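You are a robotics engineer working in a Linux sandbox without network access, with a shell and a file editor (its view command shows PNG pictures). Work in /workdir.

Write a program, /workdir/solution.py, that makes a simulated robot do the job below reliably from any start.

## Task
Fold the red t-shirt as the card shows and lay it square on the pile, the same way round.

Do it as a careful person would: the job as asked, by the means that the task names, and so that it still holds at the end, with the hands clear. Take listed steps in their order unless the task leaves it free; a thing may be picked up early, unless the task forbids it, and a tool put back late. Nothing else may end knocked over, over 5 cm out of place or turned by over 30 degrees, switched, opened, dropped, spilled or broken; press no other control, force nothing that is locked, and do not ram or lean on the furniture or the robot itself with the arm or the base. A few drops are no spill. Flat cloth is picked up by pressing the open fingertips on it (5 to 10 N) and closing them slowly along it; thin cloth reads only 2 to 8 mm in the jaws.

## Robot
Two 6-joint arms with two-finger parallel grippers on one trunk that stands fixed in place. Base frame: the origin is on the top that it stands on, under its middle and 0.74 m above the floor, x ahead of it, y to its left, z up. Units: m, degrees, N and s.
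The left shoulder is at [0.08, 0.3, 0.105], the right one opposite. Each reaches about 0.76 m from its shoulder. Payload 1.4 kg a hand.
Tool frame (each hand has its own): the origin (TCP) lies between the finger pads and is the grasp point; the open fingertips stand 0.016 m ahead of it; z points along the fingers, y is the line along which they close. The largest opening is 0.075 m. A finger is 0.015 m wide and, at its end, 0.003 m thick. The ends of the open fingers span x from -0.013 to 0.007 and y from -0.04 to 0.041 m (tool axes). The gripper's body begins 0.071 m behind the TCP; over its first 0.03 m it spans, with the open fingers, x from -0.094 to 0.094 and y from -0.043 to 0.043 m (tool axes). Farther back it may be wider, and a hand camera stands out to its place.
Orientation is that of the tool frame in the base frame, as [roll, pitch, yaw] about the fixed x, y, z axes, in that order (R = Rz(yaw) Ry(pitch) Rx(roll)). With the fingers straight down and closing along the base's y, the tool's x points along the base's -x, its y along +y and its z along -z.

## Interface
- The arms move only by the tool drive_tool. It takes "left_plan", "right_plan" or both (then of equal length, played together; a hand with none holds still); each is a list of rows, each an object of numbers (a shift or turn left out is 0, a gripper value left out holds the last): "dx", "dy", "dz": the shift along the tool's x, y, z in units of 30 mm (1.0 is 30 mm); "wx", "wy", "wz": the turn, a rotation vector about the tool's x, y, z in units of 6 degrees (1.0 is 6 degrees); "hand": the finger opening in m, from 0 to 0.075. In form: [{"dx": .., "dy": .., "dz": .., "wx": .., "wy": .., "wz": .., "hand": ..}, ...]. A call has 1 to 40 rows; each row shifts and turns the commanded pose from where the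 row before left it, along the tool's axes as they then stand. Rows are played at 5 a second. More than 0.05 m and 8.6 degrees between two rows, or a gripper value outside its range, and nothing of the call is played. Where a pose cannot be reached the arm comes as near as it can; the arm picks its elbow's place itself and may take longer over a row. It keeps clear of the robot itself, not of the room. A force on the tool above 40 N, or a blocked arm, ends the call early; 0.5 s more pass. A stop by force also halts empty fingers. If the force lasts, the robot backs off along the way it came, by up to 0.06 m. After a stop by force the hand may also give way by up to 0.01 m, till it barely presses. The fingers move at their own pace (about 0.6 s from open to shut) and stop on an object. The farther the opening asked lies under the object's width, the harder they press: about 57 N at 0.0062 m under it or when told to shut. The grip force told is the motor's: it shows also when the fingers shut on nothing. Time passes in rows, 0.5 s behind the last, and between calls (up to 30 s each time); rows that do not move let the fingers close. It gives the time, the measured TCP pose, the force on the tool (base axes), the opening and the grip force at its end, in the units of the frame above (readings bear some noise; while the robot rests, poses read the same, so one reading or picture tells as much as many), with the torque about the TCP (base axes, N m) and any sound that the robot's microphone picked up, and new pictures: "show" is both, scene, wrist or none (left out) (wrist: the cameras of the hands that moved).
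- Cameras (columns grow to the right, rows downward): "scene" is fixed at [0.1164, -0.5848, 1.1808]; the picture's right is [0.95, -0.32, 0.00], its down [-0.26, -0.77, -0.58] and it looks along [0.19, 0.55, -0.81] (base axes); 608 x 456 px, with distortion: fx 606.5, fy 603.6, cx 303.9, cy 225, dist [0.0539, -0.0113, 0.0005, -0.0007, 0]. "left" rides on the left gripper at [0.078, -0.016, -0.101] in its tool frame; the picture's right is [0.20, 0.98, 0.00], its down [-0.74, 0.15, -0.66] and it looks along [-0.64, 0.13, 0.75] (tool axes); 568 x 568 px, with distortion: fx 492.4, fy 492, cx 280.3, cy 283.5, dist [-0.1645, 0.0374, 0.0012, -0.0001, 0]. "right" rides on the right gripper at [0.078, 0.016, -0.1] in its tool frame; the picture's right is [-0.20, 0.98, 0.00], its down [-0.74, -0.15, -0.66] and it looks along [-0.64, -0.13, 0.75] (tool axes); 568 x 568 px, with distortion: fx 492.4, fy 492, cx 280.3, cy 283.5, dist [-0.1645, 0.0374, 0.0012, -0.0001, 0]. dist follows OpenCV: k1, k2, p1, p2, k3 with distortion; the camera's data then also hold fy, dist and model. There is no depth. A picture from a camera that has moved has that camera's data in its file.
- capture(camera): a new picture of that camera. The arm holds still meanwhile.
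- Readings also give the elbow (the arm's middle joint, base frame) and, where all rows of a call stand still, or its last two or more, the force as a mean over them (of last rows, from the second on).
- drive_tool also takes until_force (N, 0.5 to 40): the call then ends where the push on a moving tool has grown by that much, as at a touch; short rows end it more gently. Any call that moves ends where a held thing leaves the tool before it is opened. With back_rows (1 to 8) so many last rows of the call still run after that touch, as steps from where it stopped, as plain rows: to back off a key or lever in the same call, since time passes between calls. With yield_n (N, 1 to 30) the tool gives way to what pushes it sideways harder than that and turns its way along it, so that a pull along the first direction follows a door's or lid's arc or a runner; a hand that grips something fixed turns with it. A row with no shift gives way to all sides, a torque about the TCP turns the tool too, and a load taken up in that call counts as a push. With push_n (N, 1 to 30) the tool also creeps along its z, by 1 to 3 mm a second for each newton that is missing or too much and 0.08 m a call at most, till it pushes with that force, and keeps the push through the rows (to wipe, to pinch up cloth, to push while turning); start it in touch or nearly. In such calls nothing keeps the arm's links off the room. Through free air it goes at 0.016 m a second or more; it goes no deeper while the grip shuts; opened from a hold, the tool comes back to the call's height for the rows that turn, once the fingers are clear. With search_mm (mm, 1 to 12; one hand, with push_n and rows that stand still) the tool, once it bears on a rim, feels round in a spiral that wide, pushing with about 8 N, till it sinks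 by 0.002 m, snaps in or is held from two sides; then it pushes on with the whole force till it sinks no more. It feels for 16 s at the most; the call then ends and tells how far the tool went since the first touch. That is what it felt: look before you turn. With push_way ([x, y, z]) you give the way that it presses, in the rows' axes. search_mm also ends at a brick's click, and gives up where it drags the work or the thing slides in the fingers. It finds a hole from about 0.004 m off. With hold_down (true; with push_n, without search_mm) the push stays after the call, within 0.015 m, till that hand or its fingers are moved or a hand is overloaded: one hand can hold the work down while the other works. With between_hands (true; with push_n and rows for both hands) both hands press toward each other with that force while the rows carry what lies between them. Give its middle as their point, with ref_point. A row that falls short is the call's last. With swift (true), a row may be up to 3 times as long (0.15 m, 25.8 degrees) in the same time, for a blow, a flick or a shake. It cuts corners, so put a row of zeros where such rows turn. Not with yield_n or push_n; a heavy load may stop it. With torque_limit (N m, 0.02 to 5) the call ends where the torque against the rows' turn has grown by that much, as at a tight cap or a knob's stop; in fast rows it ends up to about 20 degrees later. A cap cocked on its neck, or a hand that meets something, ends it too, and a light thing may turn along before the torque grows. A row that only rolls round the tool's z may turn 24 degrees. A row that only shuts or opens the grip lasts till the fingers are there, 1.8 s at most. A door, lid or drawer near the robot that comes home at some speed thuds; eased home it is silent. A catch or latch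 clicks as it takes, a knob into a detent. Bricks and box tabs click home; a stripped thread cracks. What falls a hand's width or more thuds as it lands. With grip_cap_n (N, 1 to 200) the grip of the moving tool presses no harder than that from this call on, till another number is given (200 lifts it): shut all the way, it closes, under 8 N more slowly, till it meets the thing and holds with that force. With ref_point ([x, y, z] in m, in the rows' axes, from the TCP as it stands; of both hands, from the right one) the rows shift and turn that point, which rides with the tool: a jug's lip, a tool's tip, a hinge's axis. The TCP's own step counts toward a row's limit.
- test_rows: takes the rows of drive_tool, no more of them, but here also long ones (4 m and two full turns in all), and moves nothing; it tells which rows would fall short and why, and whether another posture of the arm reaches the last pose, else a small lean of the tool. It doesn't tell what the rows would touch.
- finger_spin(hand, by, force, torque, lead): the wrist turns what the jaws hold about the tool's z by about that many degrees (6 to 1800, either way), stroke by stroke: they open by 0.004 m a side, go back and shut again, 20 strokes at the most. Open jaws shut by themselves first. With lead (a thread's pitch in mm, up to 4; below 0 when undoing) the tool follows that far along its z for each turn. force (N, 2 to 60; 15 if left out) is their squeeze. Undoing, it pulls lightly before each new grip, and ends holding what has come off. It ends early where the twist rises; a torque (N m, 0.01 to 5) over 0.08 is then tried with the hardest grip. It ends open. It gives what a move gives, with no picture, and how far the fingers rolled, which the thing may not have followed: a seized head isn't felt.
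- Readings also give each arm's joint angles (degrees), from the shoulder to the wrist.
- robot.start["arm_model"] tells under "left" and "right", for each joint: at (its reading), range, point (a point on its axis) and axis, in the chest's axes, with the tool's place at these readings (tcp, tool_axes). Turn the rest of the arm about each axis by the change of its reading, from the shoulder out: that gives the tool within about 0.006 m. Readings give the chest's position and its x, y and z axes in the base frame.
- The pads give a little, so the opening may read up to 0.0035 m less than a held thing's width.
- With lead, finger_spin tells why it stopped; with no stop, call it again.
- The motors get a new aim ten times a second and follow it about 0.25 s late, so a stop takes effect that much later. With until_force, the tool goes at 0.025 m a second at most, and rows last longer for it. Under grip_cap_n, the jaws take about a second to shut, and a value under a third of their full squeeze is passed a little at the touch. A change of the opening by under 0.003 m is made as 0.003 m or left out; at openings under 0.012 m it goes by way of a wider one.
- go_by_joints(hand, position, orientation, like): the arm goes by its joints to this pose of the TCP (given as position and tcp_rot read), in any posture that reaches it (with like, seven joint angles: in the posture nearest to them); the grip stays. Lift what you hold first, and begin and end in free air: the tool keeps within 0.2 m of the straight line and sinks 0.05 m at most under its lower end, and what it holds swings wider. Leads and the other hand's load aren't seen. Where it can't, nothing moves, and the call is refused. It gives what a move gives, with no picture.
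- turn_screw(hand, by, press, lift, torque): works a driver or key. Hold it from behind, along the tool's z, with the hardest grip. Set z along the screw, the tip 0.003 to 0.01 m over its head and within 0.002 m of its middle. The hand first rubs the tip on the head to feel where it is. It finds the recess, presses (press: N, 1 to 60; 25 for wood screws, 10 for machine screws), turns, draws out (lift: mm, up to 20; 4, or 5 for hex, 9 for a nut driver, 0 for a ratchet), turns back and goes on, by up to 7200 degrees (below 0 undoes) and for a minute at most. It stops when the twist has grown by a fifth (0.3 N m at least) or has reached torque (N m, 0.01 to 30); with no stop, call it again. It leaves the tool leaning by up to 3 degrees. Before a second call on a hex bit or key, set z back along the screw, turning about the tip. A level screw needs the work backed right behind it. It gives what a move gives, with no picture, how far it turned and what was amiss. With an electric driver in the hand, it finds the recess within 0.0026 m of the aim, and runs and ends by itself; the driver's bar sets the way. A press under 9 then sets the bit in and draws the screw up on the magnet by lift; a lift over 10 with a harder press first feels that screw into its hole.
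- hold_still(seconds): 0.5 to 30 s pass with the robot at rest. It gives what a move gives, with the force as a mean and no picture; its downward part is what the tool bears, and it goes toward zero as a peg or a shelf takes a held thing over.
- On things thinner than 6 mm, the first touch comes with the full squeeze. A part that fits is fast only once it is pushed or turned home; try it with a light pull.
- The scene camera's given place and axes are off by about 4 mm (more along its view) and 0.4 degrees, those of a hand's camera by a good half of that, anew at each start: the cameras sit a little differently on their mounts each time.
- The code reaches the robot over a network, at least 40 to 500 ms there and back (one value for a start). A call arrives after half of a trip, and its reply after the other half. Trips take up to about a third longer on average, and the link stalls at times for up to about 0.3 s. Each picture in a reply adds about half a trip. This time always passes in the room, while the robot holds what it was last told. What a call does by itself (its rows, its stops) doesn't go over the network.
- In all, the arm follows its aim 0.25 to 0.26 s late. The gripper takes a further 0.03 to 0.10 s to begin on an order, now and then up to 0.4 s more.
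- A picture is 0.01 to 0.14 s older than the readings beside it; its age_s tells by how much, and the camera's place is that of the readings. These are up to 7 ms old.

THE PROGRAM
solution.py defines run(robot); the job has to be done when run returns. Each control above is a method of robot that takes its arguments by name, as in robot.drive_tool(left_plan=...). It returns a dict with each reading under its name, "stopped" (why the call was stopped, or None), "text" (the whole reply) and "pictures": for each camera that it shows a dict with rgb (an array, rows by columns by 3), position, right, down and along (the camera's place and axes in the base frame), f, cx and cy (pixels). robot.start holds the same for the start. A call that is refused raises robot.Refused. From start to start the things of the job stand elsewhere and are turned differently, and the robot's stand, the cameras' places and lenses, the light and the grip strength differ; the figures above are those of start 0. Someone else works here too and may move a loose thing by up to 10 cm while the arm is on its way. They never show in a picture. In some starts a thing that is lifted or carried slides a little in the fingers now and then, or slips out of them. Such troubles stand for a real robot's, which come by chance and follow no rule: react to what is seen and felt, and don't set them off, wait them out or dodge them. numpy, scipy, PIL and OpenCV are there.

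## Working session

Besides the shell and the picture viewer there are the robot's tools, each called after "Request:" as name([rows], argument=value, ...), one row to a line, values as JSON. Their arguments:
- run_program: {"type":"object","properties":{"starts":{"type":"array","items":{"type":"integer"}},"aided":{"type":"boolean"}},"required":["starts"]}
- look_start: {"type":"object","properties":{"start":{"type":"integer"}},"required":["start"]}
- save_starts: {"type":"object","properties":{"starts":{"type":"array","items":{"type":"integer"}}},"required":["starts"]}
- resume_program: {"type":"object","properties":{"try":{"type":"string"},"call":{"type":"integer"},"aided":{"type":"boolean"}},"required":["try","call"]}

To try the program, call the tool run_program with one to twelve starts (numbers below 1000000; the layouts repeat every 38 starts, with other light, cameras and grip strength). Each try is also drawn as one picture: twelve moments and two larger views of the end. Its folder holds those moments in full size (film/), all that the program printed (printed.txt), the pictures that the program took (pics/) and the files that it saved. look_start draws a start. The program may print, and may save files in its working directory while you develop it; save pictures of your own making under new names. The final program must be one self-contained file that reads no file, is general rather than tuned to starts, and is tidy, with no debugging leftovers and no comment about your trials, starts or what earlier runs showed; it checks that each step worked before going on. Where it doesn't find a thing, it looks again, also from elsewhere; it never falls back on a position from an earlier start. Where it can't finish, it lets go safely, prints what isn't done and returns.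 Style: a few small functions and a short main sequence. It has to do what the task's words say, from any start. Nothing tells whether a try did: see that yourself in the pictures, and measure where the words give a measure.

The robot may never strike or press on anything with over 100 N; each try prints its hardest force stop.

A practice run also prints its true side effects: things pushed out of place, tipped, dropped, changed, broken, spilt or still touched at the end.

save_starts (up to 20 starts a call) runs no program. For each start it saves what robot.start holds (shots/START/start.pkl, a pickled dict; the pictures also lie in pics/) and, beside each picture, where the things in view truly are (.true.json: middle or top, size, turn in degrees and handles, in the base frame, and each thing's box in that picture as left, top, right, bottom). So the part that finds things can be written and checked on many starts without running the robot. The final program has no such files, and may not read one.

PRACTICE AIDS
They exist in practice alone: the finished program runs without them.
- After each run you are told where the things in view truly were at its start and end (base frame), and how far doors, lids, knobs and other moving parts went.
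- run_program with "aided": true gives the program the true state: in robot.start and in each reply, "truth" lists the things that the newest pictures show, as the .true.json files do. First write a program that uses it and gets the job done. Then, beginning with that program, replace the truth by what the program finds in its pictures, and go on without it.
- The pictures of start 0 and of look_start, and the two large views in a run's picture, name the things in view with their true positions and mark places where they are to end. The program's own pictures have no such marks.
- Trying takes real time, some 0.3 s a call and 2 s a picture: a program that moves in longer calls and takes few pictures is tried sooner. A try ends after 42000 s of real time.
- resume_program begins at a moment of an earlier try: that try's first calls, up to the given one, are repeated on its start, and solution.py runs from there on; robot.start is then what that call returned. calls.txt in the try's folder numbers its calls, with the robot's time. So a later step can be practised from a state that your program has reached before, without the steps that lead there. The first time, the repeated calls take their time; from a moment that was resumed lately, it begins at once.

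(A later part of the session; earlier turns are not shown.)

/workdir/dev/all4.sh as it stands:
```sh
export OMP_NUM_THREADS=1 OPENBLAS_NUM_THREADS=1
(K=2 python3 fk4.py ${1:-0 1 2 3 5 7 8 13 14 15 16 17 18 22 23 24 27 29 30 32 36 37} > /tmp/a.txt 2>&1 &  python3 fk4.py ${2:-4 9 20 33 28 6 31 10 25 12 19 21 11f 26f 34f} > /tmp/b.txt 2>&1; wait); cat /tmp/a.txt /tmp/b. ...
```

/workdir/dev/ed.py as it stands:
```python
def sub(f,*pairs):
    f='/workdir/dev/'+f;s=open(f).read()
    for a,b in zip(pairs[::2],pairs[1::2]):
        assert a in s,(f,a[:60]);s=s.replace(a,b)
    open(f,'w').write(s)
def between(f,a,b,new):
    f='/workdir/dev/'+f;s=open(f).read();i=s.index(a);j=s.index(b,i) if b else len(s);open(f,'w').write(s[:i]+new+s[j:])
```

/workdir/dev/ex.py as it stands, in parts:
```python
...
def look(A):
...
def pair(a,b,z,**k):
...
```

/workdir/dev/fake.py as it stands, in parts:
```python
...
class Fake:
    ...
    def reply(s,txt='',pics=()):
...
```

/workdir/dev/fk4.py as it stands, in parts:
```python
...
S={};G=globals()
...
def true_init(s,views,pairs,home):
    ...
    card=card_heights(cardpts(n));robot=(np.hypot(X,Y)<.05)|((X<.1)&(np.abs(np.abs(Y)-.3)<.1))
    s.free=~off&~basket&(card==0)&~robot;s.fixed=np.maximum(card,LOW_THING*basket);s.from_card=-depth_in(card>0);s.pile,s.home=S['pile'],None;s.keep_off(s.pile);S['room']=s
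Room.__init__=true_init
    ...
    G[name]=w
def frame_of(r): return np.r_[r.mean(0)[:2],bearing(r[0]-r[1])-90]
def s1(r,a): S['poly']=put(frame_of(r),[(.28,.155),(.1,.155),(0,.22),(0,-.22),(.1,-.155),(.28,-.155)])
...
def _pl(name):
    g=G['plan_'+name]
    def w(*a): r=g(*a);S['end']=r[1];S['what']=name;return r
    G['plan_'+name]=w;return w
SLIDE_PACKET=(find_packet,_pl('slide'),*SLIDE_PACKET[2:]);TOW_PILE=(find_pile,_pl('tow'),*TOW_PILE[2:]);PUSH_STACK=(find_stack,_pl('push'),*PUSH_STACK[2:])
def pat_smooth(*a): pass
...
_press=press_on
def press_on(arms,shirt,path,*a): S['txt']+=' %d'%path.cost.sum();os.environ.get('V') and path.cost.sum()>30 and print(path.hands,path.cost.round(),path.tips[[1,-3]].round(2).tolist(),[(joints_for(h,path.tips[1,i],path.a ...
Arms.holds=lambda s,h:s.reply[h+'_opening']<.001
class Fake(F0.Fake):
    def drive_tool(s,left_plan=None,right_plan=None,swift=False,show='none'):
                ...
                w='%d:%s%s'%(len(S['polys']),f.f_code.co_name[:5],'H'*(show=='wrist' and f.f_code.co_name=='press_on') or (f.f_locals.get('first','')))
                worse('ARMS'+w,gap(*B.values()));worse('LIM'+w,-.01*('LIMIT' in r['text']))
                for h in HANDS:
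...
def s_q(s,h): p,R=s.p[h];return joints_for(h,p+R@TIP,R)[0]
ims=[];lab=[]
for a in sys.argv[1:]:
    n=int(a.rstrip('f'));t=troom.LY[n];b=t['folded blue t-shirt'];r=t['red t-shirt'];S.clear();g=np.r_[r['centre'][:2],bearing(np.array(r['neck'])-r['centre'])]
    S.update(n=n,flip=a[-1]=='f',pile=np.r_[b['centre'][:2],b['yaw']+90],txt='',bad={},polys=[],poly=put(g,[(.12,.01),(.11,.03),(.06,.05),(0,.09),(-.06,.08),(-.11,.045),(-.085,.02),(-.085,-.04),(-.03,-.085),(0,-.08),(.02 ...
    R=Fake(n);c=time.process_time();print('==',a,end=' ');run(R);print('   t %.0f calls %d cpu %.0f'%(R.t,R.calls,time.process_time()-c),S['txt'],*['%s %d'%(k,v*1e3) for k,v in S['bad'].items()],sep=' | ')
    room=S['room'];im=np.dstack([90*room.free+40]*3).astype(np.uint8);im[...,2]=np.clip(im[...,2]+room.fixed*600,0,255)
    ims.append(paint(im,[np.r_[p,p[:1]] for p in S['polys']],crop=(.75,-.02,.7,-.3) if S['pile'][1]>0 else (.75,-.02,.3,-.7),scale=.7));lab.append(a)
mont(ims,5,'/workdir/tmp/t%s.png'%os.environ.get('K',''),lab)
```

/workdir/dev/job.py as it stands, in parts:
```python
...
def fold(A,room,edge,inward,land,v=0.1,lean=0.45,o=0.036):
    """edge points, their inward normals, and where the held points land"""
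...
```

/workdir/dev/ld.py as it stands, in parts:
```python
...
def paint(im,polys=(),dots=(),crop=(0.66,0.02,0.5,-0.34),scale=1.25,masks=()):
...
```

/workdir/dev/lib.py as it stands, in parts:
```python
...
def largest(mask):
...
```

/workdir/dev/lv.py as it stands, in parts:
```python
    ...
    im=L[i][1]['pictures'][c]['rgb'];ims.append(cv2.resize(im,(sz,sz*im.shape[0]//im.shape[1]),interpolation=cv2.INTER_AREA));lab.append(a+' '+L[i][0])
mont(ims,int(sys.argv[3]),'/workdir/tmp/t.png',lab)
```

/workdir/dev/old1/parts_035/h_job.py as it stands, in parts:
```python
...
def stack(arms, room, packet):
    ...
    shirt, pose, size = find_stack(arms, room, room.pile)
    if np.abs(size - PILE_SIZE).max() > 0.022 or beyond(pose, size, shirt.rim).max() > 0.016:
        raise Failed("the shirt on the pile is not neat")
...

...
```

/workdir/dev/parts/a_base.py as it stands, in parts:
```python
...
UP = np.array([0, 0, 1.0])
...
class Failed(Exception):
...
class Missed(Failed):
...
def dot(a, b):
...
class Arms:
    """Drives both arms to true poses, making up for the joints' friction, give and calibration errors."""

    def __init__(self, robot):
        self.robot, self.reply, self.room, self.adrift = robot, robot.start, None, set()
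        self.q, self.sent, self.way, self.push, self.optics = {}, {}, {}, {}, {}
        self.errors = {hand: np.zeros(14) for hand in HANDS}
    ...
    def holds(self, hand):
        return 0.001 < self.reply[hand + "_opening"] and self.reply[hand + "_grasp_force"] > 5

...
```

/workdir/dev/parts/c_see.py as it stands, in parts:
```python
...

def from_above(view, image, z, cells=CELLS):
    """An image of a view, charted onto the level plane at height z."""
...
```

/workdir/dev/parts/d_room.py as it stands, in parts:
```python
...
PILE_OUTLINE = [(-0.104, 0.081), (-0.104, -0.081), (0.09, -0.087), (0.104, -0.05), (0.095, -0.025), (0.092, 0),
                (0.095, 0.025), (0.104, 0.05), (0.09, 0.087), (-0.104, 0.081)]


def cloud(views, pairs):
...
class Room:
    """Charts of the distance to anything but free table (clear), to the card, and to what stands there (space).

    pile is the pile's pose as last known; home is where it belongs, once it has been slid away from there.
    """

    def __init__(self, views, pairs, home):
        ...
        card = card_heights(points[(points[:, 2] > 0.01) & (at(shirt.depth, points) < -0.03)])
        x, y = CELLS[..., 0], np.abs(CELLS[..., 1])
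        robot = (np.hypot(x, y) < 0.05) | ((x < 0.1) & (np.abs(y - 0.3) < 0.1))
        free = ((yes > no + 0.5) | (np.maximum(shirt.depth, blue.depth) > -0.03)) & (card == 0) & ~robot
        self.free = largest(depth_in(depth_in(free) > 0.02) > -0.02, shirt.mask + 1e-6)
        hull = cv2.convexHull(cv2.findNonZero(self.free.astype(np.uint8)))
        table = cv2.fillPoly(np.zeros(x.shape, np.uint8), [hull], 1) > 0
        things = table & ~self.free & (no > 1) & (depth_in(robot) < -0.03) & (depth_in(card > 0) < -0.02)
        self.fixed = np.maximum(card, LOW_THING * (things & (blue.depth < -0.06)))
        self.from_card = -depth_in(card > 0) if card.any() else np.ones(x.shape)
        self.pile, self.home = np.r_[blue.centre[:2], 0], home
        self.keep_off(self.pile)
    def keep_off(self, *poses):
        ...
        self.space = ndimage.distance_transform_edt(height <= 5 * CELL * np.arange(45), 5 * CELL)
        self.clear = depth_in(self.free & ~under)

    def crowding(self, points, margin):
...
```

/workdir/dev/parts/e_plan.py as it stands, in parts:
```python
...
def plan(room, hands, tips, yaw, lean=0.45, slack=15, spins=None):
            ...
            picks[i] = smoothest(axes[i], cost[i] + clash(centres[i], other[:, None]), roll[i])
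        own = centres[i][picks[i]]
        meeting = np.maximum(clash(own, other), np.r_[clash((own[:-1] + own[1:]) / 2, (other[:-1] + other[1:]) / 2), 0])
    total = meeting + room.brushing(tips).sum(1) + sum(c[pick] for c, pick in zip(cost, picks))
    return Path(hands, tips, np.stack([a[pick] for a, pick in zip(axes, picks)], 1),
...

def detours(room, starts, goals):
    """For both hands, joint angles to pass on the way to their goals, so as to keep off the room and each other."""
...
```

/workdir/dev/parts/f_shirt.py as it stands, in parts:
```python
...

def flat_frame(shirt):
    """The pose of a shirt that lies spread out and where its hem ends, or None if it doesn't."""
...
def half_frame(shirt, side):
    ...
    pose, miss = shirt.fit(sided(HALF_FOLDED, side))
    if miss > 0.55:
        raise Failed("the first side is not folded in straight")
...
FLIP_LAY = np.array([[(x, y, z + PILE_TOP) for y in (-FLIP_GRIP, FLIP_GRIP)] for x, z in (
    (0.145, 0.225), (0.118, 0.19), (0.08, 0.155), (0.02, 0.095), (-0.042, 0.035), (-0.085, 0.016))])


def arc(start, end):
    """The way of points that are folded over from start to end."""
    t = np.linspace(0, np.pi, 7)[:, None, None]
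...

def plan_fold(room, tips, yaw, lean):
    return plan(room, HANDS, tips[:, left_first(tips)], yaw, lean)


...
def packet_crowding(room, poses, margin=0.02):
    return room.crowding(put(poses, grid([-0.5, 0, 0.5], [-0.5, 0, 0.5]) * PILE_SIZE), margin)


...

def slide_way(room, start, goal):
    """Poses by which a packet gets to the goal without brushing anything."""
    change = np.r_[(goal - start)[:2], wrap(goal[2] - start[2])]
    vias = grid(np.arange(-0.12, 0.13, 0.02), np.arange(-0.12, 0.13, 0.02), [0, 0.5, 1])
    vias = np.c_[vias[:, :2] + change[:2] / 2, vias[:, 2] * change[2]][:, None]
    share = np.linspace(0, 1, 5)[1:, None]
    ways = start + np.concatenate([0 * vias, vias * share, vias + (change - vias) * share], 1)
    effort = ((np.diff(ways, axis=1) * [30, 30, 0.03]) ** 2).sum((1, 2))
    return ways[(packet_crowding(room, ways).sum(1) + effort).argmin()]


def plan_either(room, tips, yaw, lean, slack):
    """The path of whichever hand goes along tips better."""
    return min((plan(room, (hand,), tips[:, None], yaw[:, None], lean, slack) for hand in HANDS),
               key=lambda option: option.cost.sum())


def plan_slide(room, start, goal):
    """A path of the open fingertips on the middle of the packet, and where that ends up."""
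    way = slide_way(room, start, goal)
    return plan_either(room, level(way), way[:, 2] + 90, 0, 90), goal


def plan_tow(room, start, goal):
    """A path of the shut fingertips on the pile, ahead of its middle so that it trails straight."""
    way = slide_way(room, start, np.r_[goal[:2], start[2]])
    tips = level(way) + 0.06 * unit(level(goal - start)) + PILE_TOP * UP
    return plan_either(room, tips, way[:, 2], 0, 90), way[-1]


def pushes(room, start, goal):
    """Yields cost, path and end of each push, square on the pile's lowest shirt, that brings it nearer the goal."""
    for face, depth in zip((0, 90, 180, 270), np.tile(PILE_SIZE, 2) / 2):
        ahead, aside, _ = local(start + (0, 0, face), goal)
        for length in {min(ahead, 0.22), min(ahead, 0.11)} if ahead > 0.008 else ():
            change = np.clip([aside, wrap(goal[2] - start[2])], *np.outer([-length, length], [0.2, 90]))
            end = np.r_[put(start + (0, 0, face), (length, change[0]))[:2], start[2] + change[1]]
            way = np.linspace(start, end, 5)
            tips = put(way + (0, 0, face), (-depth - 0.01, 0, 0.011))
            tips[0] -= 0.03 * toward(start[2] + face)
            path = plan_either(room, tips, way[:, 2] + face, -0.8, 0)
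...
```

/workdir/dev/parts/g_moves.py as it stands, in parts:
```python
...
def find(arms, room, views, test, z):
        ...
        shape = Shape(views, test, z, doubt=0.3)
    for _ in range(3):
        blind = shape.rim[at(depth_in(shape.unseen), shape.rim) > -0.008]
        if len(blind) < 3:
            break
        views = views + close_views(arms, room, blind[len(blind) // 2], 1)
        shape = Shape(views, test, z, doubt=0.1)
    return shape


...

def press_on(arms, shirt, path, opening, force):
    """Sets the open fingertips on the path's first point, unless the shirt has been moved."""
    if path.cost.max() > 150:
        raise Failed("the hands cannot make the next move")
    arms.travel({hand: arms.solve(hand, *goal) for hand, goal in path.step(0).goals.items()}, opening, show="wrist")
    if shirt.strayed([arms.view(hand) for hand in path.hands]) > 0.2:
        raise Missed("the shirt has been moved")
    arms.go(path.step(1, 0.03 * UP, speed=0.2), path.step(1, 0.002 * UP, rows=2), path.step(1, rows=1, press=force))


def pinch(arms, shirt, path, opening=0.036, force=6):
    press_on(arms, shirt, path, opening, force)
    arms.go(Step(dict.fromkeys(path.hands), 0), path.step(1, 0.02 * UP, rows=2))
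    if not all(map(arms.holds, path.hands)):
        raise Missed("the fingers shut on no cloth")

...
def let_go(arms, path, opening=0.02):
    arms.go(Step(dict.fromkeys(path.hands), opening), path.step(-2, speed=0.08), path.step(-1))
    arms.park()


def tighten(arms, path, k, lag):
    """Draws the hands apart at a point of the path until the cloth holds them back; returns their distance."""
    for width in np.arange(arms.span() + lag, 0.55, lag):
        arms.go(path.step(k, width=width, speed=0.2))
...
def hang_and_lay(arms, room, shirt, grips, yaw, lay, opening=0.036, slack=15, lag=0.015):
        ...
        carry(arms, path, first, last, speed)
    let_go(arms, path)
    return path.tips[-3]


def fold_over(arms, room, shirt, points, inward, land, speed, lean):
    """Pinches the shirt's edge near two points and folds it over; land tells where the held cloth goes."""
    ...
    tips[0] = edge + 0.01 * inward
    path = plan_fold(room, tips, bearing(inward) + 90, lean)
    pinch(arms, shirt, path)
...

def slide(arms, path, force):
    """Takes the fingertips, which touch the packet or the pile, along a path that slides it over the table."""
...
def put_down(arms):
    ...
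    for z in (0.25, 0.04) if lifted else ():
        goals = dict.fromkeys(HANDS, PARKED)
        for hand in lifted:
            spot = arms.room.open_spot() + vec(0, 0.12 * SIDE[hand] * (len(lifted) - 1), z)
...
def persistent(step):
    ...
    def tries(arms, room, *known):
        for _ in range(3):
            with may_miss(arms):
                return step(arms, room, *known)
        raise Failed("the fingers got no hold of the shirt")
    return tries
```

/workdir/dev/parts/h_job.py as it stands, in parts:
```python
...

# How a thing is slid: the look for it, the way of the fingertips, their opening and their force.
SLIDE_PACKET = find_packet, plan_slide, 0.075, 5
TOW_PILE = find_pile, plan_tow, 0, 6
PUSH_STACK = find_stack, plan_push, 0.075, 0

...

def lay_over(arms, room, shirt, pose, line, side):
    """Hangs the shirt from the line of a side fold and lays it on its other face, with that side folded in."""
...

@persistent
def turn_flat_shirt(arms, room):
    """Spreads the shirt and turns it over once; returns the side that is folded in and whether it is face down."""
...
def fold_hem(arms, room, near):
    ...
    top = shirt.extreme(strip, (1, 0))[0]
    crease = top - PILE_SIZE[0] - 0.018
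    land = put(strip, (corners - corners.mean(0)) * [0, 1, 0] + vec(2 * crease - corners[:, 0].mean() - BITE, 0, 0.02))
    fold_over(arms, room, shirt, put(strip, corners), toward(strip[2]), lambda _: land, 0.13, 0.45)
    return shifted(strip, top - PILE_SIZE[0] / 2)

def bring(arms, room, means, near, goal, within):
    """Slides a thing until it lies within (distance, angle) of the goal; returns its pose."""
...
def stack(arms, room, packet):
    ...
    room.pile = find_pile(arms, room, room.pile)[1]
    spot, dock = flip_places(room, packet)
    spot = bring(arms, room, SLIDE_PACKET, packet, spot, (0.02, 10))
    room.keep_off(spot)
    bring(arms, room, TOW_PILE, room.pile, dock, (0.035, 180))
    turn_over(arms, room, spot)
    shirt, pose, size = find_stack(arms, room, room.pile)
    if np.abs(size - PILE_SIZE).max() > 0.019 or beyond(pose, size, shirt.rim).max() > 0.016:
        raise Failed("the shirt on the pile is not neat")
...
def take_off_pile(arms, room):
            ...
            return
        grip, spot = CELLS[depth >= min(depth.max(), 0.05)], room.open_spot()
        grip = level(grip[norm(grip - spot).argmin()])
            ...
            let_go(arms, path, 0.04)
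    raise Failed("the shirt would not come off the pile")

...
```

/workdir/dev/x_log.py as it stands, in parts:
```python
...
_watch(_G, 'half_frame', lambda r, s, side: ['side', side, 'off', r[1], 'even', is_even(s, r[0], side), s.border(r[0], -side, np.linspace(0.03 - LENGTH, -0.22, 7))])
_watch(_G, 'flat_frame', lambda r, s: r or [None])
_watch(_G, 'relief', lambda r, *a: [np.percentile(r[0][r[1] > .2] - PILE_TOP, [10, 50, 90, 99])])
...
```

```bash
cd /workdir/dev; python - <<'E'
from ed import *
sub('parts/a_base.py',
'''    """Drives both arms to true poses, making up for the joints' friction, give and calibration errors."""
''','''    """Drives both arms to true poses, making up for the joints' friction, give and calibration errors.

    trail points from where the hands last let go of the shirt to where its free end lies; it is zero for a heap.
    """
''',
"self.robot, self.reply, self.room, self.adrift = robot, robot.start, None, set()","self.robot, self.reply, self.room, self.adrift, self.trail = robot, robot.start, None, set(), vec(0)",
'''0.001 < self.reply[hand + "_opening"] and self.reply[hand + "_grasp_force"] > 5''','''0.001 < self.reply[hand + "_opening"] < 0.018''')
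sub('parts/d_room.py',
'''(0.09, 0.087), (-0.104, 0.081)]
''','''(0.09, 0.087), (-0.104, 0.081)]
FEET = (norm(CELLS) < 0.05) | ((CELLS[..., 0] < 0.1) & (np.abs(np.abs(CELLS[..., 1]) - 0.3) < 0.1))
''',
'''        x, y = CELLS[..., 0], np.abs(CELLS[..., 1])
        robot = (np.hypot(x, y) < 0.05) | ((x < 0.1) & (np.abs(y - 0.3) < 0.1))
''','',"& ~robot","& ~FEET","np.zeros(x.shape, np.uint8)","np.zeros(FEET.shape, np.uint8)","np.ones(x.shape)","np.ones(FEET.shape)",
'''        things = table & ~self.free & (no > 1) & (depth_in(robot) < -0.03) & (depth_in(card > 0) < -0.02)
        self.fixed = np.maximum(card, LOW_THING * (things & (blue.depth < -0.06)))
''','''        things = table & ~self.free & (no > 1) & (depth_in(FEET) < -0.03) & (depth_in(card > 0) < -0.02)
        self.fixed = np.maximum(card, LOW_THING * stout(things & (blue.depth < -0.06), 0.015))
''',"largest(depth_in(depth_in(free) > 0.02) > -0.02, shirt.mask + 1e-6)","largest(stout(free, 0.02), shirt.mask + 1e-6)",
"self.pile, self.home = np.r_[blue.centre[:2], 0], home","self.pile, self.home, self.doubted = np.r_[blue.centre[:2], 0], home, vec(0)",
'''        self.clear = depth_in(self.free & ~under)
''','''        self.clear, self.from_things = depth_in(self.free & ~under), -depth_in(FEET | under | (self.fixed > 0))
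''',
'''to the card, and to what stands there (space).

    pile is the pile's pose as last known; home is where it belongs, once it has been slid away from there.
''','''to the card, and to all that stands there.

    pile is the pile's pose as last known; home is where it belongs, once it has been slid away from there.
    doubted is where a shirt lay when it last seemed to have been moved.
''')
sub('parts/c_see.py','''def from_above(''','''def stout(mask, radius):
    """A mask without its thin parts."""
    return depth_in(depth_in(mask) > radius) > -radius


def from_above(''')
sub('parts/e_plan.py','''        own = centres[i][picks[i]]
        meeting = np.maximum(clash(own, other), np.r_[clash((own[:-1] + own[1:]) / 2, (other[:-1] + other[1:]) / 2), 0])
''','''        both = np.array([centres[i][picks[i]], other])
        meeting = np.maximum(clash(*both), np.r_[clash(*(both[:, :-1] + both[:, 1:]) / 2), 0])
''','''def detours(''','''def best_of(paths):
    return min(paths, key=lambda path: path.cost.sum())


def detours(''')
sub('parts/f_shirt.py',"if miss > 0.55:","if miss > 0.6:",
'''def flat_frame(''','''def hem_corners(shirt, trail):
    """The ends of the hem, if it shows as a square end, or as a straight edge from the corner that trailed."""
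    hem = hem_frame(shirt, 0.11)
    if hem is not None:
        return put(hem, [(0, BODY), (0, -BODY)])
    points, _, angles = shirt.tips()
    for first in np.argsort(-dot(points, trail))[:int(trail.any())]:
        for other in points[np.maximum(angles, angles[first]) < 120]:
            edge = np.linspace(points[first], other, 12)
            if 0.2 < norm(edge[0] - other) < 0.28 and np.abs(shirt.inside(edge)).max() < 0.014:
                return edge[[0, -1]]
    return None


def flat_frame(''',
'''def plan_fold(room, tips, yaw, lean):
    return plan(room, HANDS, tips[:, left_first(tips)], yaw, lean)
''','''def plan_fold(room, tips, yaw, lean, spins=()):
    """The path of a fold. Where the hands come close, each pair of the given spins is tried to keep them apart."""
    pairs = [list(pair[:, None] + [0, 180]) for pair in grid(spins, spins)]
    return best_of(plan(room, HANDS, tips[:, left_first(tips)], yaw, lean, spins=pair) for pair in pairs or [None])
''',
'''    return room.crowding(put(poses, grid([-0.5, 0, 0.5], [-0.5, 0, 0.5]) * PILE_SIZE), margin)
''','''    """Cost of a folded shirt at each of the poses lacking room, or catching on something."""
    rim = np.linspace(box(*PILE_SIZE)[:-1], box(*PILE_SIZE)[1:], 7, endpoint=False)
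    catching = excess(0.025 - at(room.from_things, put(poses, rim)).min((-1, -2)), 0.009)
    return room.crowding(put(poses, grid([-0.5, 0, 0.5], [-0.5, 0, 0.5]) * PILE_SIZE), margin) + catching
''')
between('parts/f_shirt.py','def slide_way(',None,'''def slide_way(room, start, goal):
    """Poses by which a packet gets to the goal without brushing anything."""
    change = np.r_[(goal - start)[:2], wrap(goal[2] - start[2])]
    vias = grid(np.arange(-0.16, 0.17, 0.02), np.arange(-0.16, 0.17, 0.02), [0, 0.5, 1])
    vias = np.c_[vias[:, :2] + change[:2] / 2, vias[:, 2] * change[2]][:, None]
    share = np.linspace(0, 1, 9)[1:, None]
    ways = start + np.concatenate([0 * vias, vias * share, vias + (change - vias) * share], 1)
    effort = ((np.diff(ways, axis=1) * [60, 60, 0.06]) ** 2).sum((1, 2))
    return ways[(packet_crowding(room, ways).sum(1) + effort).argmin(), ::2]


def plan_either(room, tips, yaw, lean, slack):
    """The path of whichever hand goes along tips better."""
    return best_of(plan(room, (hand,), tips[:, None], yaw[:, None], lean, slack) for hand in HANDS)


@dataclass
class Slide:
    """The fingertips' path, the pose to which it takes a folded shirt, their opening and their downward force."""
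    path: Path
    end: np.ndarray
    opening: float
    force: float


def plan_slide(room, start, goal):
    """The open fingertips take the packet along by its middle."""
    way = slide_way(room, start, goal)
    return Slide(plan_either(room, level(way), way[:, 2] + 90, 0, 90), goal, 0.075, 5)


def plan_tow(room, start, goal):
    """The shut fingertips draw the pile from ahead of its middle; where it has to turn to get by, they push it."""
    way = slide_way(room, start, np.r_[goal[:2], start[2]])
    crowding = packet_crowding(room, way)
    if crowding.max() > crowding[[0, -1]].max() + 8:
        return plan_push(room, start, goal)
    tips = level(way) + 0.06 * unit(level(goal - start)) + PILE_TOP * UP
    return Slide(plan_either(room, tips, way[:, 2], 0, 90), way[-1], 0, 6)


def pushes(room, starts):
    """The pile's pose, the fingertips' place and yaw, and the cost, for each start, face, kind and length of push."""
    face, depth = np.array([[0, 90, 180, 270], np.tile(PILE_SIZE, 2) / 2 + 0.01])[..., None, None]
    slant, bend = PUSHES.T[..., None]
    angle = starts[:, 2, None, None, None] + bend * PUSH_LENGTHS
    poses = put(starts, PUSH_LENGTHS[:, None] * toward(face + slant + bend * PUSH_LENGTHS / 2)) + angle[..., None] * UP
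    yaw, aside = angle + face, np.radians(depth * slant + 0.012 * bend)
    tips = (level(poses) + 0.011 * UP - (depth + 0.03 * (PUSH_LENGTHS == 0))[..., None] * toward(yaw)
            + np.clip(aside, -0.03, 0.03)[..., None] * toward(yaw - 90))
    axes = tool(yaw[:, :, :1, :, None, None] + [[0], [180]], np.outer([1, -1], [0, 20, 40]))
    hands = np.min([rated(room, hand, tips[:, :, :1, :, None, None], axes)[2] + [3, 1, 0] for hand in HANDS], -1)
    cost = 2 * np.maximum.accumulate(hands, -2).min((0, -1)) + (aside / 0.025) ** 4 + 3
    return poses, tips, yaw, cost + 2 * np.maximum.accumulate(packet_crowding(room, poses) + room.brushing(tips), -1)


def plan_push(room, start, goal):
    """The first of the pushes on the pile's lowest shirt that best take it to the goal, or None if none would help."""
    def amiss(poses):
        return excess(norm(level(goal - poses)) - 0.012, 0.008) + excess(np.abs(wrap(goal - poses)[..., 2]) - 12, 4)

    poses, tips, yaw, cost = pushes(room, start[None])
    ends, costs, firsts, best = poses.reshape(-1, 3), cost.ravel(), np.arange(cost.size), (amiss(start), 0)
    for _ in range(4):
        k = (costs + amiss(ends)).argmin()
        best = min(best, (costs[k] + amiss(ends[k]), firsts[k]))
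        order = np.argsort(costs + 100 * norm(level(goal - ends)))
        kept = order[np.sort(np.unique(ends[order] // [0.025, 0.025, 10], axis=0, return_index=True)[1])[:30]]
        ends, _, _, further = pushes(room, ends[kept])
        ends, costs, firsts = ends.reshape(-1, 3), (costs[kept] + further.T).T.ravel(), firsts[kept].repeat(cost.size)
    *push, length = np.unravel_index(best[1], cost.shape)
    way = (*push, np.unique(np.linspace(0, length, 6).round().astype(int)))
    return Slide(plan_either(room, tips[way], yaw[way], -0.8, 0), poses[way][-1], 0.075, 0) if length else None


''')
sub('parts/f_shirt.py','''(-0.085, 0.016))])
''','''(-0.085, 0.016))])

# Kinds of push on the pile (how far aslant it goes and how much it turns in a metre), and their lengths.
PUSHES, PUSH_LENGTHS = grid([0, -7, 7, -14, 14], [0, -55, 55, -110, 110]), np.arange(0, 0.26, 0.015)
''')
between('parts/g_moves.py','def press_on(','def pinch(','''def press_on(arms, shirt, path, opening, force):
    """Sets the open fingertips on the path's first point, unless the shirt has been moved."""
    if path.cost.max() > 150:
        raise Missed("the hands cannot make the next move")
    arms.travel({hand: arms.solve(hand, *goal) for hand, goal in path.step(0).goals.items()}, opening, show="wrist")
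    if norm(shirt.centre - arms.room.doubted) > 0.005 and shirt.strayed(list(map(arms.view, path.hands))) > 0.2:
        arms.room.doubted = shirt.centre
        raise Missed("the shirt seems to have been moved")
    try:
        arms.go(path.step(1, 0.03 * UP, speed=0.2), path.step(1, 0.002 * UP, rows=3), path.step(1, rows=1, press=force))
    except Failed as trouble:
        raise Missed(trouble) from None


''')
sub('parts/g_moves.py','''path.step(-2, speed=0.08), path.step(-1))
''','''path.step(-2, speed=0.08), path.step(-1))
    arms.trail = unit(level(path.tips[-4] - path.tips[-3]).mean(0))
''',
'''def tighten(arms, path, k, lag):
    """Draws the hands apart at a point of the path until the cloth holds them back; returns their distance."""
    for width in np.arange(arms.span() + lag, 0.55, lag):''','''def tighten(arms, path, k, lag):
    """Draws the hands apart at a point of the path until the cloth holds them back; returns their distance."""
    for width in np.arange(arms.span() + lag, norm(path.tips[-3, 0] - path.tips[-3, 1]) + 0.095, lag):''',
'''    let_go(arms, path)
    return path.tips[-3]
''','''    let_go(arms, path)
''',
"land, speed, lean):","land, speed, lean, spins=()):","bearing(inward) + 90, lean)","bearing(inward) + 90, lean, spins)",
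'''def slide(arms''','''def heap_up(arms, room, shirt, cells, z):
    """Takes the shirt by one of the cells, at height z, and lets it down on the open table."""
    spot = room.open_spot()
    grip = level(cells[norm(cells - spot).argmin()])
    tips = np.array([grip, grip, (grip + spot) / 2, spot, spot]) + np.outer([z, 0.2, 0.33, 0.3, 0.04], UP)
    path = plan_either(room, tips, np.full(5, room.pile[2]), 0, 90)
    pinch(arms, shirt, path, 0.045)
    carry(arms, path, 2, -2, 0.15)
    let_go(arms, path, 0.04)


def slide(arms''',
'''        goals = dict.fromkeys(HANDS, PARKED)
''','''        goals, arms.trail = dict.fromkeys(HANDS, PARKED), vec(0)
''')
between('parts/h_job.py','# How a thing is slid','def lay_over(','''def far_corners(room, shirt, trail, by_hem):
    """The two corners of the shirt that are most likely its cuffs, and the directions in which they point.

    In a heap they lie far apart, away from the collar, which sticks out most. After a lay by the hem they stick
    out sideways. After any other lay, one is the corner that trailed and the other lies farthest from it.
    """
    points, outward, angles = shirt.tips()
    if len(points) < 3:
        (points, outward), angles = along(shirt.rim, 0.05), 0
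    apart = norm(points[:, None] - points)
    doubt = room.crowding(points[:, None], 0.015) / 30 + angles / 1500
    worth = -least_strain(np.stack(np.broadcast_arrays(points[:, None], points), 2)[:, :, None]) / 300 - (apart < 0.1)
    if not trail.any():
        doubt += apart[at(depth_in(shirt.depth > 0.05), points).argmin()] < 0.08
    elif by_hem:
        doubt += dot(points - shirt.centre, trail) < -0.03
    else:
        worth[(dot(points, trail) + worth.max(1) - doubt).argmax()] += 1
    both = list(np.unravel_index((worth + apart - doubt - doubt[:, None]).argmax(), worth.shape))
    return points[both], outward[both]


def lay_by_corners(arms, room, shirt, by_hem):
    corners, outward = far_corners(room, shirt, arms.trail, by_hem)
    order = left_first(corners[None])
    grips, yaw = (corners - 0.013 * outward)[order], bearing(outward)[order]
    hang_and_lay(arms, room, shirt, grips, yaw, open_lay(room, grips, yaw), opening=0.04, slack=45, lag=0.025)


def lay_by_hem(arms, room, shirt, corners):
    """Takes little cloth, with the fingers turned so that the hem's very edge is taut: else the hem rolls over."""
    corners = corners[left_first(corners[None])]
    across = bearing(corners[0] - corners[1])
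    side = np.sign(wrap(bearing(shirt.centre - corners[1]) - across))
    inward, yaw = toward(across + 90 * side), across + side * np.array([-15, 15])
    grips = np.array([shirt.edge(point, inward) + 0.006 * inward
                      for point in narrowed(corners, norm(corners[0] - corners[1]) - 0.05)])
    hang_and_lay(arms, room, shirt, grips, yaw, flat_lay(room, grips, yaw), opening=0.04)


def spread_out(arms, room):
    """Hangs the shirt from far corners until its hem shows, and lays it flat by the hem."""
    hem_lays = tries = 0
    for _ in range(14):
        shirt, tries = survey(arms, room), tries + 1
        frame = hem_lays and flat_frame(shirt)
        if frame:
            return shirt, *frame
        hem = hem_corners(shirt, arms.trail) if hem_lays < 2 and tries < 3 else None
        with may_miss(arms):
            if hem is not None:
                lay_by_hem(arms, room, shirt, hem)
            elif tries < 5:
                lay_by_corners(arms, room, shirt, hem_lays > 0)
            else:
                heap_up(arms, room, shirt, CELLS[shirt.depth > 0.015], 0)
            hem_lays, tries = 0 if hem is None else hem_lays + 1, 0
    raise Failed("the shirt would not lie flat")


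''')
between('parts/h_job.py','def bring(','@persistent\ndef turn_over','''def bring(arms, room, look, plan_move, near, goal, within):
    """Slides the packet or the pile until it lies within (distance, angle) of the goal; returns its pose."""
    for _ in range(9):
        shape, near, _ = look(arms, room, near)
        if look is not find_packet:
            room.pile = near
        there = norm(level(near - goal)) < within[0] and abs(wrap(near[2] - goal[2])) < within[1]
        move = None if there else plan_move(room, near, goal)
        if move is None:
            return near
        with may_miss(arms):
            press_on(arms, shape, move.path, move.opening, move.force)
            if look is not find_packet:
                room.home, room.pile = near if room.home is None else room.home, move.end
            slide(arms, move.path, move.force)
            near = move.end
    raise Failed("a folded shirt would not slide into place")


''')
sub('parts/h_job.py',
'''    spot, dock = flip_places(room, packet)
    spot = bring(arms, room, SLIDE_PACKET, packet, spot, (0.02, 10))
    room.keep_off(spot)
    bring(arms, room, TOW_PILE, room.pile, dock, (0.035, 180))
    turn_over(arms, room, spot)
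''','''    for _ in range(3):
        spot, dock = flip_places(room, packet)
        packet = bring(arms, room, find_packet, plan_slide, packet, spot, (0.02, 10))
        room.keep_off(packet)
        if abs(wrap(bring(arms, room, find_pile, plan_tow, room.pile, dock, (0.035, 180)) - dock)[2]) < 15:
            break
    turn_over(arms, room, packet)
''',"> 0.019 or","> 0.022 or","PUSH_STACK","find_stack, plan_push","TOW_PILE","find_pile, plan_tow",
"PILE_SIZE[0] - 0.018","PILE_SIZE[0] - 0.015","lambda _: land, 0.13, 0.45)","lambda _: land, 0.13, 0.45, range(-40, 41, 20))")
between('parts/h_job.py',"        grip, spot = CELLS[depth","    raise Failed(\"the shirt would not come off",'''        with may_miss(arms):
            heap_up(arms, room, shirt, CELLS[depth >= min(depth.max(), 0.05)], PILE_TOP)
''')
sub('fk4.py',"s.pile,s.home=S['pile'],None","s.pile,s.home,s.doubted=S['pile'],None,vec(0)",
"def frame_of(r): return","def frame_of(r): r=S['path'].tips[-3];return",
"def press_on(arms,shirt,path,*a): ","def press_on(arms,shirt,path,*a): S['path']=path;",
"def w(*a): r=g(*a);S['end']=r[1];S['what']=name;return r","def w(*a): r=g(*a);S['end']=r and r.end;S['what']=name;S['txt']+=' p'*bool(r and not r.force);return r",
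"SLIDE_PACKET=(find_packet,_pl('slide'),*SLIDE_PACKET[2:]);TOW_PILE=(find_pile,_pl('tow'),*TOW_PILE[2:]);PUSH_STACK=(find_stack,_pl('push'),*PUSH_STACK[2:])","[_pl(k) for k in ('slide','tow','push')]",
"S['txt'],*[","S['txt']+' end %d %d'%(1e3*norm(level(S['pile']-np.r_[b['centre'][:2],0])),wrap(S['pile'][2]-b['yaw']-90)),*[")
E
time bash all4.sh "11f 26f 0" "34f 28 20"
```

```text
== 11f 13 15 L0.41 5 9 17 0 p p 5T0.22 0T0.45 0T0.47 55F p 0 p 8 p 3 end 6 1
== 26f 11 8 L0.41 4 1 11 0 0T0.44 53F p 5 p 3 end 5 0
== 0 3T0.09 8 12 L0.41 19 19 1 22 0 0T0.15 57F p 2 end 12 -8 | ARMS6:pressH -10
== 34f 10 10 L0.41 7 2 14 0 0T0.39 52F p 6 p 2 p 1 p 8 p 5 p 8 end 19 -16
== 28 2T0.18 16 11 L0.41 19 20 1 32 0 0T0.06 58F p 2 end 11 -6 | ARMS6:pressH -10
== 20 16 21 L0.41 4 4 1 23 0 1T0.34 65F p 2 p 2 end 6 -12
real	1m40.470s
user	2m58.953s
sys	0m17.175s
```

```bash
cd /workdir/dev; python - <<'E'
from ed import *
sub('fk4.py',"worse('ARMS'+w,gap(*B.values()));","worse('ARMS'+w,gap(*B.values())-.009);os.environ.get('G') and gap(*B.values())<.03 and print(w,int(1e3*gap(*B.values())),end=', ');")
E
G=1 OMP_NUM_THREADS=1 python fk4.py 0
```

```text
== 0 2:let_g 11, 6:pressH 3, 6:pressH -10, 6:pressH 28, 6:press 24, 6:press 19, 6:press 20, 6:press 20, 6:press 19, 6:press 15, 6:pinch 15, 6:pinch 20, 6:pinch 21, 6:carry2 18, 6:carry2 24, 9:carry2 29, 9:carry2 29, 9:carry2 29, The shirt is folded and lies on the pile.
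   t 404 calls 208 cpu 32 |  3T0.09 8 12 L0.41 19 19 1 22 0 0T0.15 57F p 2 end 12 -8 | ARMS6:pressH -19
```

```bash
cd /workdir/dev; python - <<'E'
from ed import *
sub('parts/g_moves.py','''    arms.travel({hand: arms.solve(hand, *goal) for hand, goal in path.step(0).goals.items()}, opening, show="wrist")
''','''    above = path.step(0, width=max(norm(path.tips[0, 0] - path.tips[0, -1]), 0.2))
    arms.travel({hand: arms.solve(hand, *goal) for hand, goal in above.goals.items()}, opening, show="wrist")
''','''        arms.go(path.step(1, 0.03 * UP, speed=0.2), path.step(1, 0.002 * UP, rows=3), path.step(1, rows=1, press=force))
''','''        arms.go(path.step(0), path.step(1, 0.03 * UP, speed=0.2), path.step(1, 0.002 * UP, rows=2),
                path.step(1, rows=1, press=force))
''')
sub('x_log.py',"_watch(_G, 'flat_frame'","_watch(_G, 'hem_corners', lambda r, *a: [r])\n_watch(_G, 'plan_push', lambda r, room, a, b: [a, b, r and r.end])\n_watch(_G, 'flat_frame'")
E
time bash all4.sh "0 1 2 3 4 5 6 7 8 9" "10 12 19 21 25 31 33 35 34"
```

```text
== 0 3T0.09 8 12 L0.41 19 19 1 22 0 0T0.15 57F p 2 end 12 -8 | SELFl6:pressH -6
== 1 20T0.06 20 11 L0.41 39 36 1 21 0 1T0.24 63F p 2 end 4 13
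== 2 7 9 L0.41 19 19 1 26 0 1T0.34 65F p 2 p 2 end 24 18 | SELFl5:pressH -7 | ROOMl8:press -6 | ROOMl8:pinch -6
== 3 11 11 L0.41 9 8 1 11 0 2T0.38 59F p 1 p 2 p 2 end 44 26 | ROOMl8:press -6 | ROOMl8:pinch -6
== 4 83 17 L0.41 161 210 1 85 0 0T0.21 60F p 3 p 7 p 3 end 21 13 | SELFr2:let_g -4 | SELFr3:carry6 -7 | SELFr3:let_g -10
== 5 2T0.04 13 16 L0.41 9 10 1 41 0 0T0.22 87F p 2 p 0 end 24 21 | ROOMl9:press -16 | ROOMl9:pinch -16
== 6 4T0.19 12 12 L0.41 19 19 1 22 0 0T0.13 63F p 2 end 16 7 | SELFl6:pressH -7
== 7 24 9 L0.41 14 13 1 14 0 4T0.23 57F p 2 end 7 12
== 8 6T0.08 15 12 L0.41 13 12 1 13 0 1T0.16 57F p 1 end 12 -8
== 9 4T0.08 33 21 L0.41 17 17 1 28 0 0T0.33 62F p 1 p 1 end 3 6
== 10 4T0.15 12 11 L0.41 7 6 1 17 0 0T0.06 56F p 2 end 10 -6
== 12 4T0.12 19 14 L0.41 25 25 1 18 0 0T0.14 57F p 4 end 19 0
== 19 12T0.06 32 12 L0.41 18 18 2 26 0 0T0.19 58F p 2 end 11 0
== 21 3T0.06 7 11 L0.41 6 4 1 12 0 0T0.30 56F p 2 p 2 end 12 -7
== 25 5T0.13 8 11 L0.41 6 4 1 12 0 0T0.15 62F p 1 end 24 16
== 31 5T0.15 20 9 L0.41 22 22 1 33 0 0T0.16 62F p 1 end 12 0 | SELFl6:pressH -7
== 33 13 20 L0.37 5 5 1 56 0 0T0.20 56F p 2 end 4 0 | SELFl1:carry6 -8
== 35 16 11 L0.41 14 12 1 14 0 3T0.26 56F p 2 end 7 0
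== 34 10 10 L0.41 7 7 2 14 0 0T0.39 52F p 6 p 2 p 1 p 8 p 5 p 8 end 19 -16
real	5m45.324s
user	9m40.348s
sys	0m57.594s
```

```bash
cd /workdir/dev; cat > t57.py <<'E'
import sys;A=sys.argv[1:];sys.argv=sys.argv[:1]
exec(open('fk4.py').read().split('ims=[];lab=[]')[0])
ims=[];lab=[]
for n in range(38):
    t=troom.LY[n];b=t['folded blue t-shirt'];S.update(n=n,pile=np.r_[b['centre'][:2],b['yaw']+90]);room=Room(0,0,0);room.keep_off();p=room.pile
    rim=np.linspace(box(*PILE_SIZE)[:-1], box(*PILE_SIZE)[1:], 7, endpoint=False);o=out_of_the_way(room)
    print('%d: gap %d cost %.0f aside %d (%.0f)'%(n,1e3*at(room.from_things,put(p,rim)).min(),packet_crowding(room,p),100*norm(o-p),packet_crowding(room,o)),end=' | ')
    if str(n) in A:
        im=np.dstack([90*room.free+40]*3).astype(np.uint8);im[...,2]=np.clip(im[...,2]+room.fixed*600,0,255);ims.append(paint(im,[put(q,box(*PILE_SIZE)) for q in (p,o)],crop=(.8,-.02,.75,-.3),scale=.8));lab.append(str(n))
mont(ims,4,'/workdir/tmp/t.png',lab)
E
python t57.py 2 3 4 5
```

```text
0: gap 101 cost 0 aside 8 (0) | 1: gap 83 cost 0 aside 6 (0) | 2: gap 119 cost 0 aside 0 (0) | 3: gap 59 cost 0 aside 0 (0) | 4: gap 98 cost 0 aside 0 (0) | 5: gap 105 cost 0 aside 4 (0) | 6: gap 174 cost 0 aside 18 (0) | 7: gap 148 cost 0 aside 0 (0) | 8: gap 153 cost 0 aside 8 (0) | 9: gap 113 cost 0 aside 8 (0) | 10: gap 134 cost 0 aside 15 (0) | 11: gap 32 cost 0 aside 0 (0) | 12: gap 92 cost 0 aside 11 (0) | 13: gap 94 cost 0 aside 0 (0) | 14: gap 78 cost 0 aside 8 (0) | 15: gap 107 cost 0 aside 8 (0) | 16: gap 52 cost 0 aside 0 (0) | 17: gap 97 cost 0 aside 6 (0) | 18: gap 133 cost 0 aside 0 (0) | 19: gap 72 cost 0 aside 6 (0) | 20: gap 80 cost 0 aside 0 (0) | 21: gap 54 cost 0 aside 6 (0) | 22: gap 159 cost 0 aside 0 (0) | 23: gap 143 cost 0 aside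 3 (0) | 24: gap 97 cost 0 aside 0 (0) | 25: gap 142 cost 0 aside 13 (0) | 26: gap 72 cost 0 aside 0 (0) | 27: gap 72 cost 0 aside 0 (0) | 28: gap 44 cost 0 aside 18 (0) | 29: gap 31 cost 0 aside 0 (0) | 30: gap 54 cost 0 aside 7 (0) | 31: gap 115 cost 0 aside 15 (0) | 32: gap 98 cost 0 aside 0 (0) | 33: gap 150 cost 0 aside 0 (0) | 34: gap 34 cost 0 aside 0 (0) | 35: gap 98 cost 0 aside 0 (0) | 36: gap 87 cost 0 aside 4 (0) | 37: gap 88 cost 0 aside 0 (0) | 
```

View /workdir/tmp/t.png

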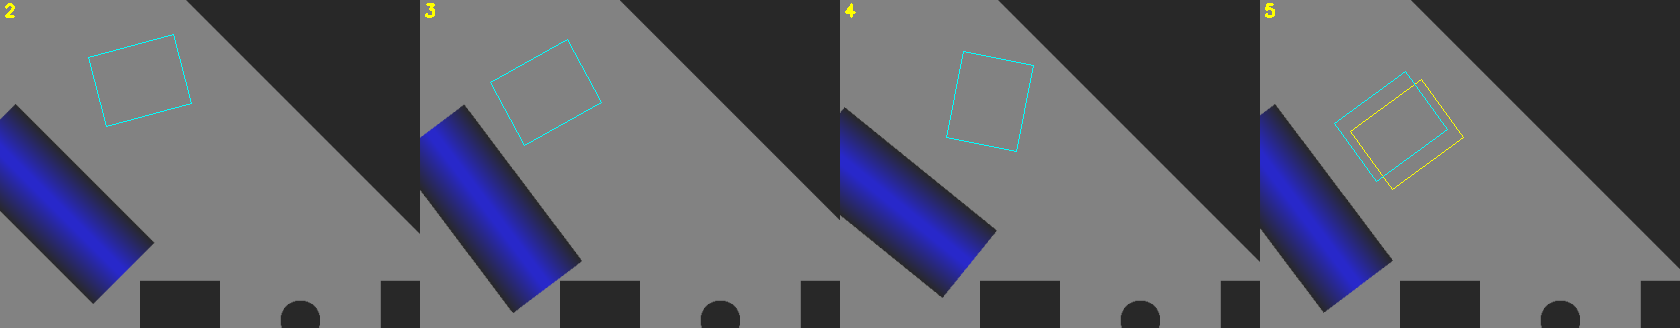

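```bash
cd /workdir/dev; head -c 700 ld.py; python - <<'E'
from ed import *
sub('parts/f_shirt.py',"np.argsort(costs + 100 * norm(level(goal - ends)))","np.argsort(costs + 100 * norm(level(goal - ends)) + (wrap(goal - ends)[:, 2] / 8) ** 2)",
"return excess(norm(level(goal - poses)) - 0.012, 0.008) + excess(np.abs(wrap(goal - poses)[..., 2]) - 12, 4)","return excess(norm(level(goal - poses)), 0.012) + excess(np.abs(wrap(goal - poses)[..., 2]), 9)")
E
cat > t58.py <<'E'
import sys;A=sys.argv[1:];sys.argv=sys.argv[:1]
exec(open('fk4.py').read().split('ims=[];lab=[]')[0])
rng=np.random.default_rng(1);ims=[];lab=[]
for n in map(int,A):
    t=troom.LY[n];b=t['folded blue t-shirt'];S.update(n=n,pile=np.r_[b['centre'][:2],b['yaw']+90]);room=Room(0,0,0);room.keep_off();g=room.pile;S['txt']=''
    p=np.r_[(.3,-.15) if g[1]<0 else (.41,.14),g[2]];o='';c=time.process_time();W=[p];T=[]
    for i in range(9):
        if norm(level(p-g))<.015 and abs(wrap(p-g)[2])<12: break
        m=plan_push(room,p,g)
        if m is None: break
        d=norm(level(m.end-p));p=m.end+rng.normal(size=3)*[.004+.03*d,.004+.03*d,1.5+20*d];o+=' %d(%d)'%(d*100,m.path.cost.sum());W.append(p);T.append(m.path.tips[1:-2,0])
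    print(n,o,'end %d %d cpu %.0f'%(1e3*norm(level(p-g)),wrap(p-g)[2],time.process_time()-c))
    im=np.dstack([90*room.free+40]*3).astype(np.uint8);im[...,2]=np.clip(im[...,2]+room.fixed*600,0,255);ims.append(paint(im,[put(q,box(*PILE_SIZE)) for q in W]+T,crop=(.75,-.02,.7,-.1) if g[1]>0 else (.75,-.02,.05,-.75),scale=.8));lab.append(str(n))
mont(ims,5,'/workdir/tmp/t%s.png'%os.environ.get('K',''),lab)
E
export OMP_NUM_THREADS=1; (K=2 python t58.py 2 3 5 20 21 9 35 29 16 >/tmp/a.txt & python t58.py 11 26 34 34 4 >/tmp/b.txt; wait); cat /tmp/a.txt /tmp/b.txt
```

```text
import sys,pickle,time,glob; sys.path.insert(0,'/workdir/dev')
exec(''.join(open(f).read() for f in sorted(glob.glob('/workdir/dev/parts/*.py'))))
from util import mont
import troom
def load(run):
    D=pickle.load(open(f'/workdir/runs/{run}/log.pkl','rb'))
    if 'optics' not in D: D['optics']={h:optics([{'rgb':cv2.imdecode(l['pics'][h]['rgb'],-1)} for l in D['log'][:42] if h in l['pics']][:17]) for h in HANDS}
    return D
def unpack(D,v):
    v={**v,'rgb':cv2.imdecode(v['rgb'],-1)}
    if 'hand' in v: v['eye'],v['axes']=camera_pose(v,D['errors'][v['hand']]);v.update(D['optics'][v['hand']])
    return v
def tours(D,name,k=1): return [unpack(D,v) for l in D['log'] if l['names'][0]=='tour' a2  10(2) 1(0) 1(0) 21(10) 3(2) end 9 -12 cpu 5
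3  19(2) 15(2) end 48 25 cpu 3
5  25(1) end 53 34 cpu 2
20  22(4) 23(1) end 16 1 cpu 3
21  25(2) 10(2) end 27 0 cpu 2
9  25(2) 11(2) end 15 0 cpu 3
35  22(2) 11(3) end 9 -1 cpu 2
29  13(9) 10(1) 6(6) end 14 4 cpu 3
16  25(4) 4(1) end 42 18 cpu 3
11  17(4) 23(2) end 13 11 cpu 2
26  19(4) 25(3) end 11 5 cpu 2
34  5(6) 10(3) 15(4) 10(4) end 10 9 cpu 3
34  5(6) 12(3) 12(3) 11(7) end 14 8 cpu 4
4  19(3) 9(4) end 16 -7 cpu 3
```

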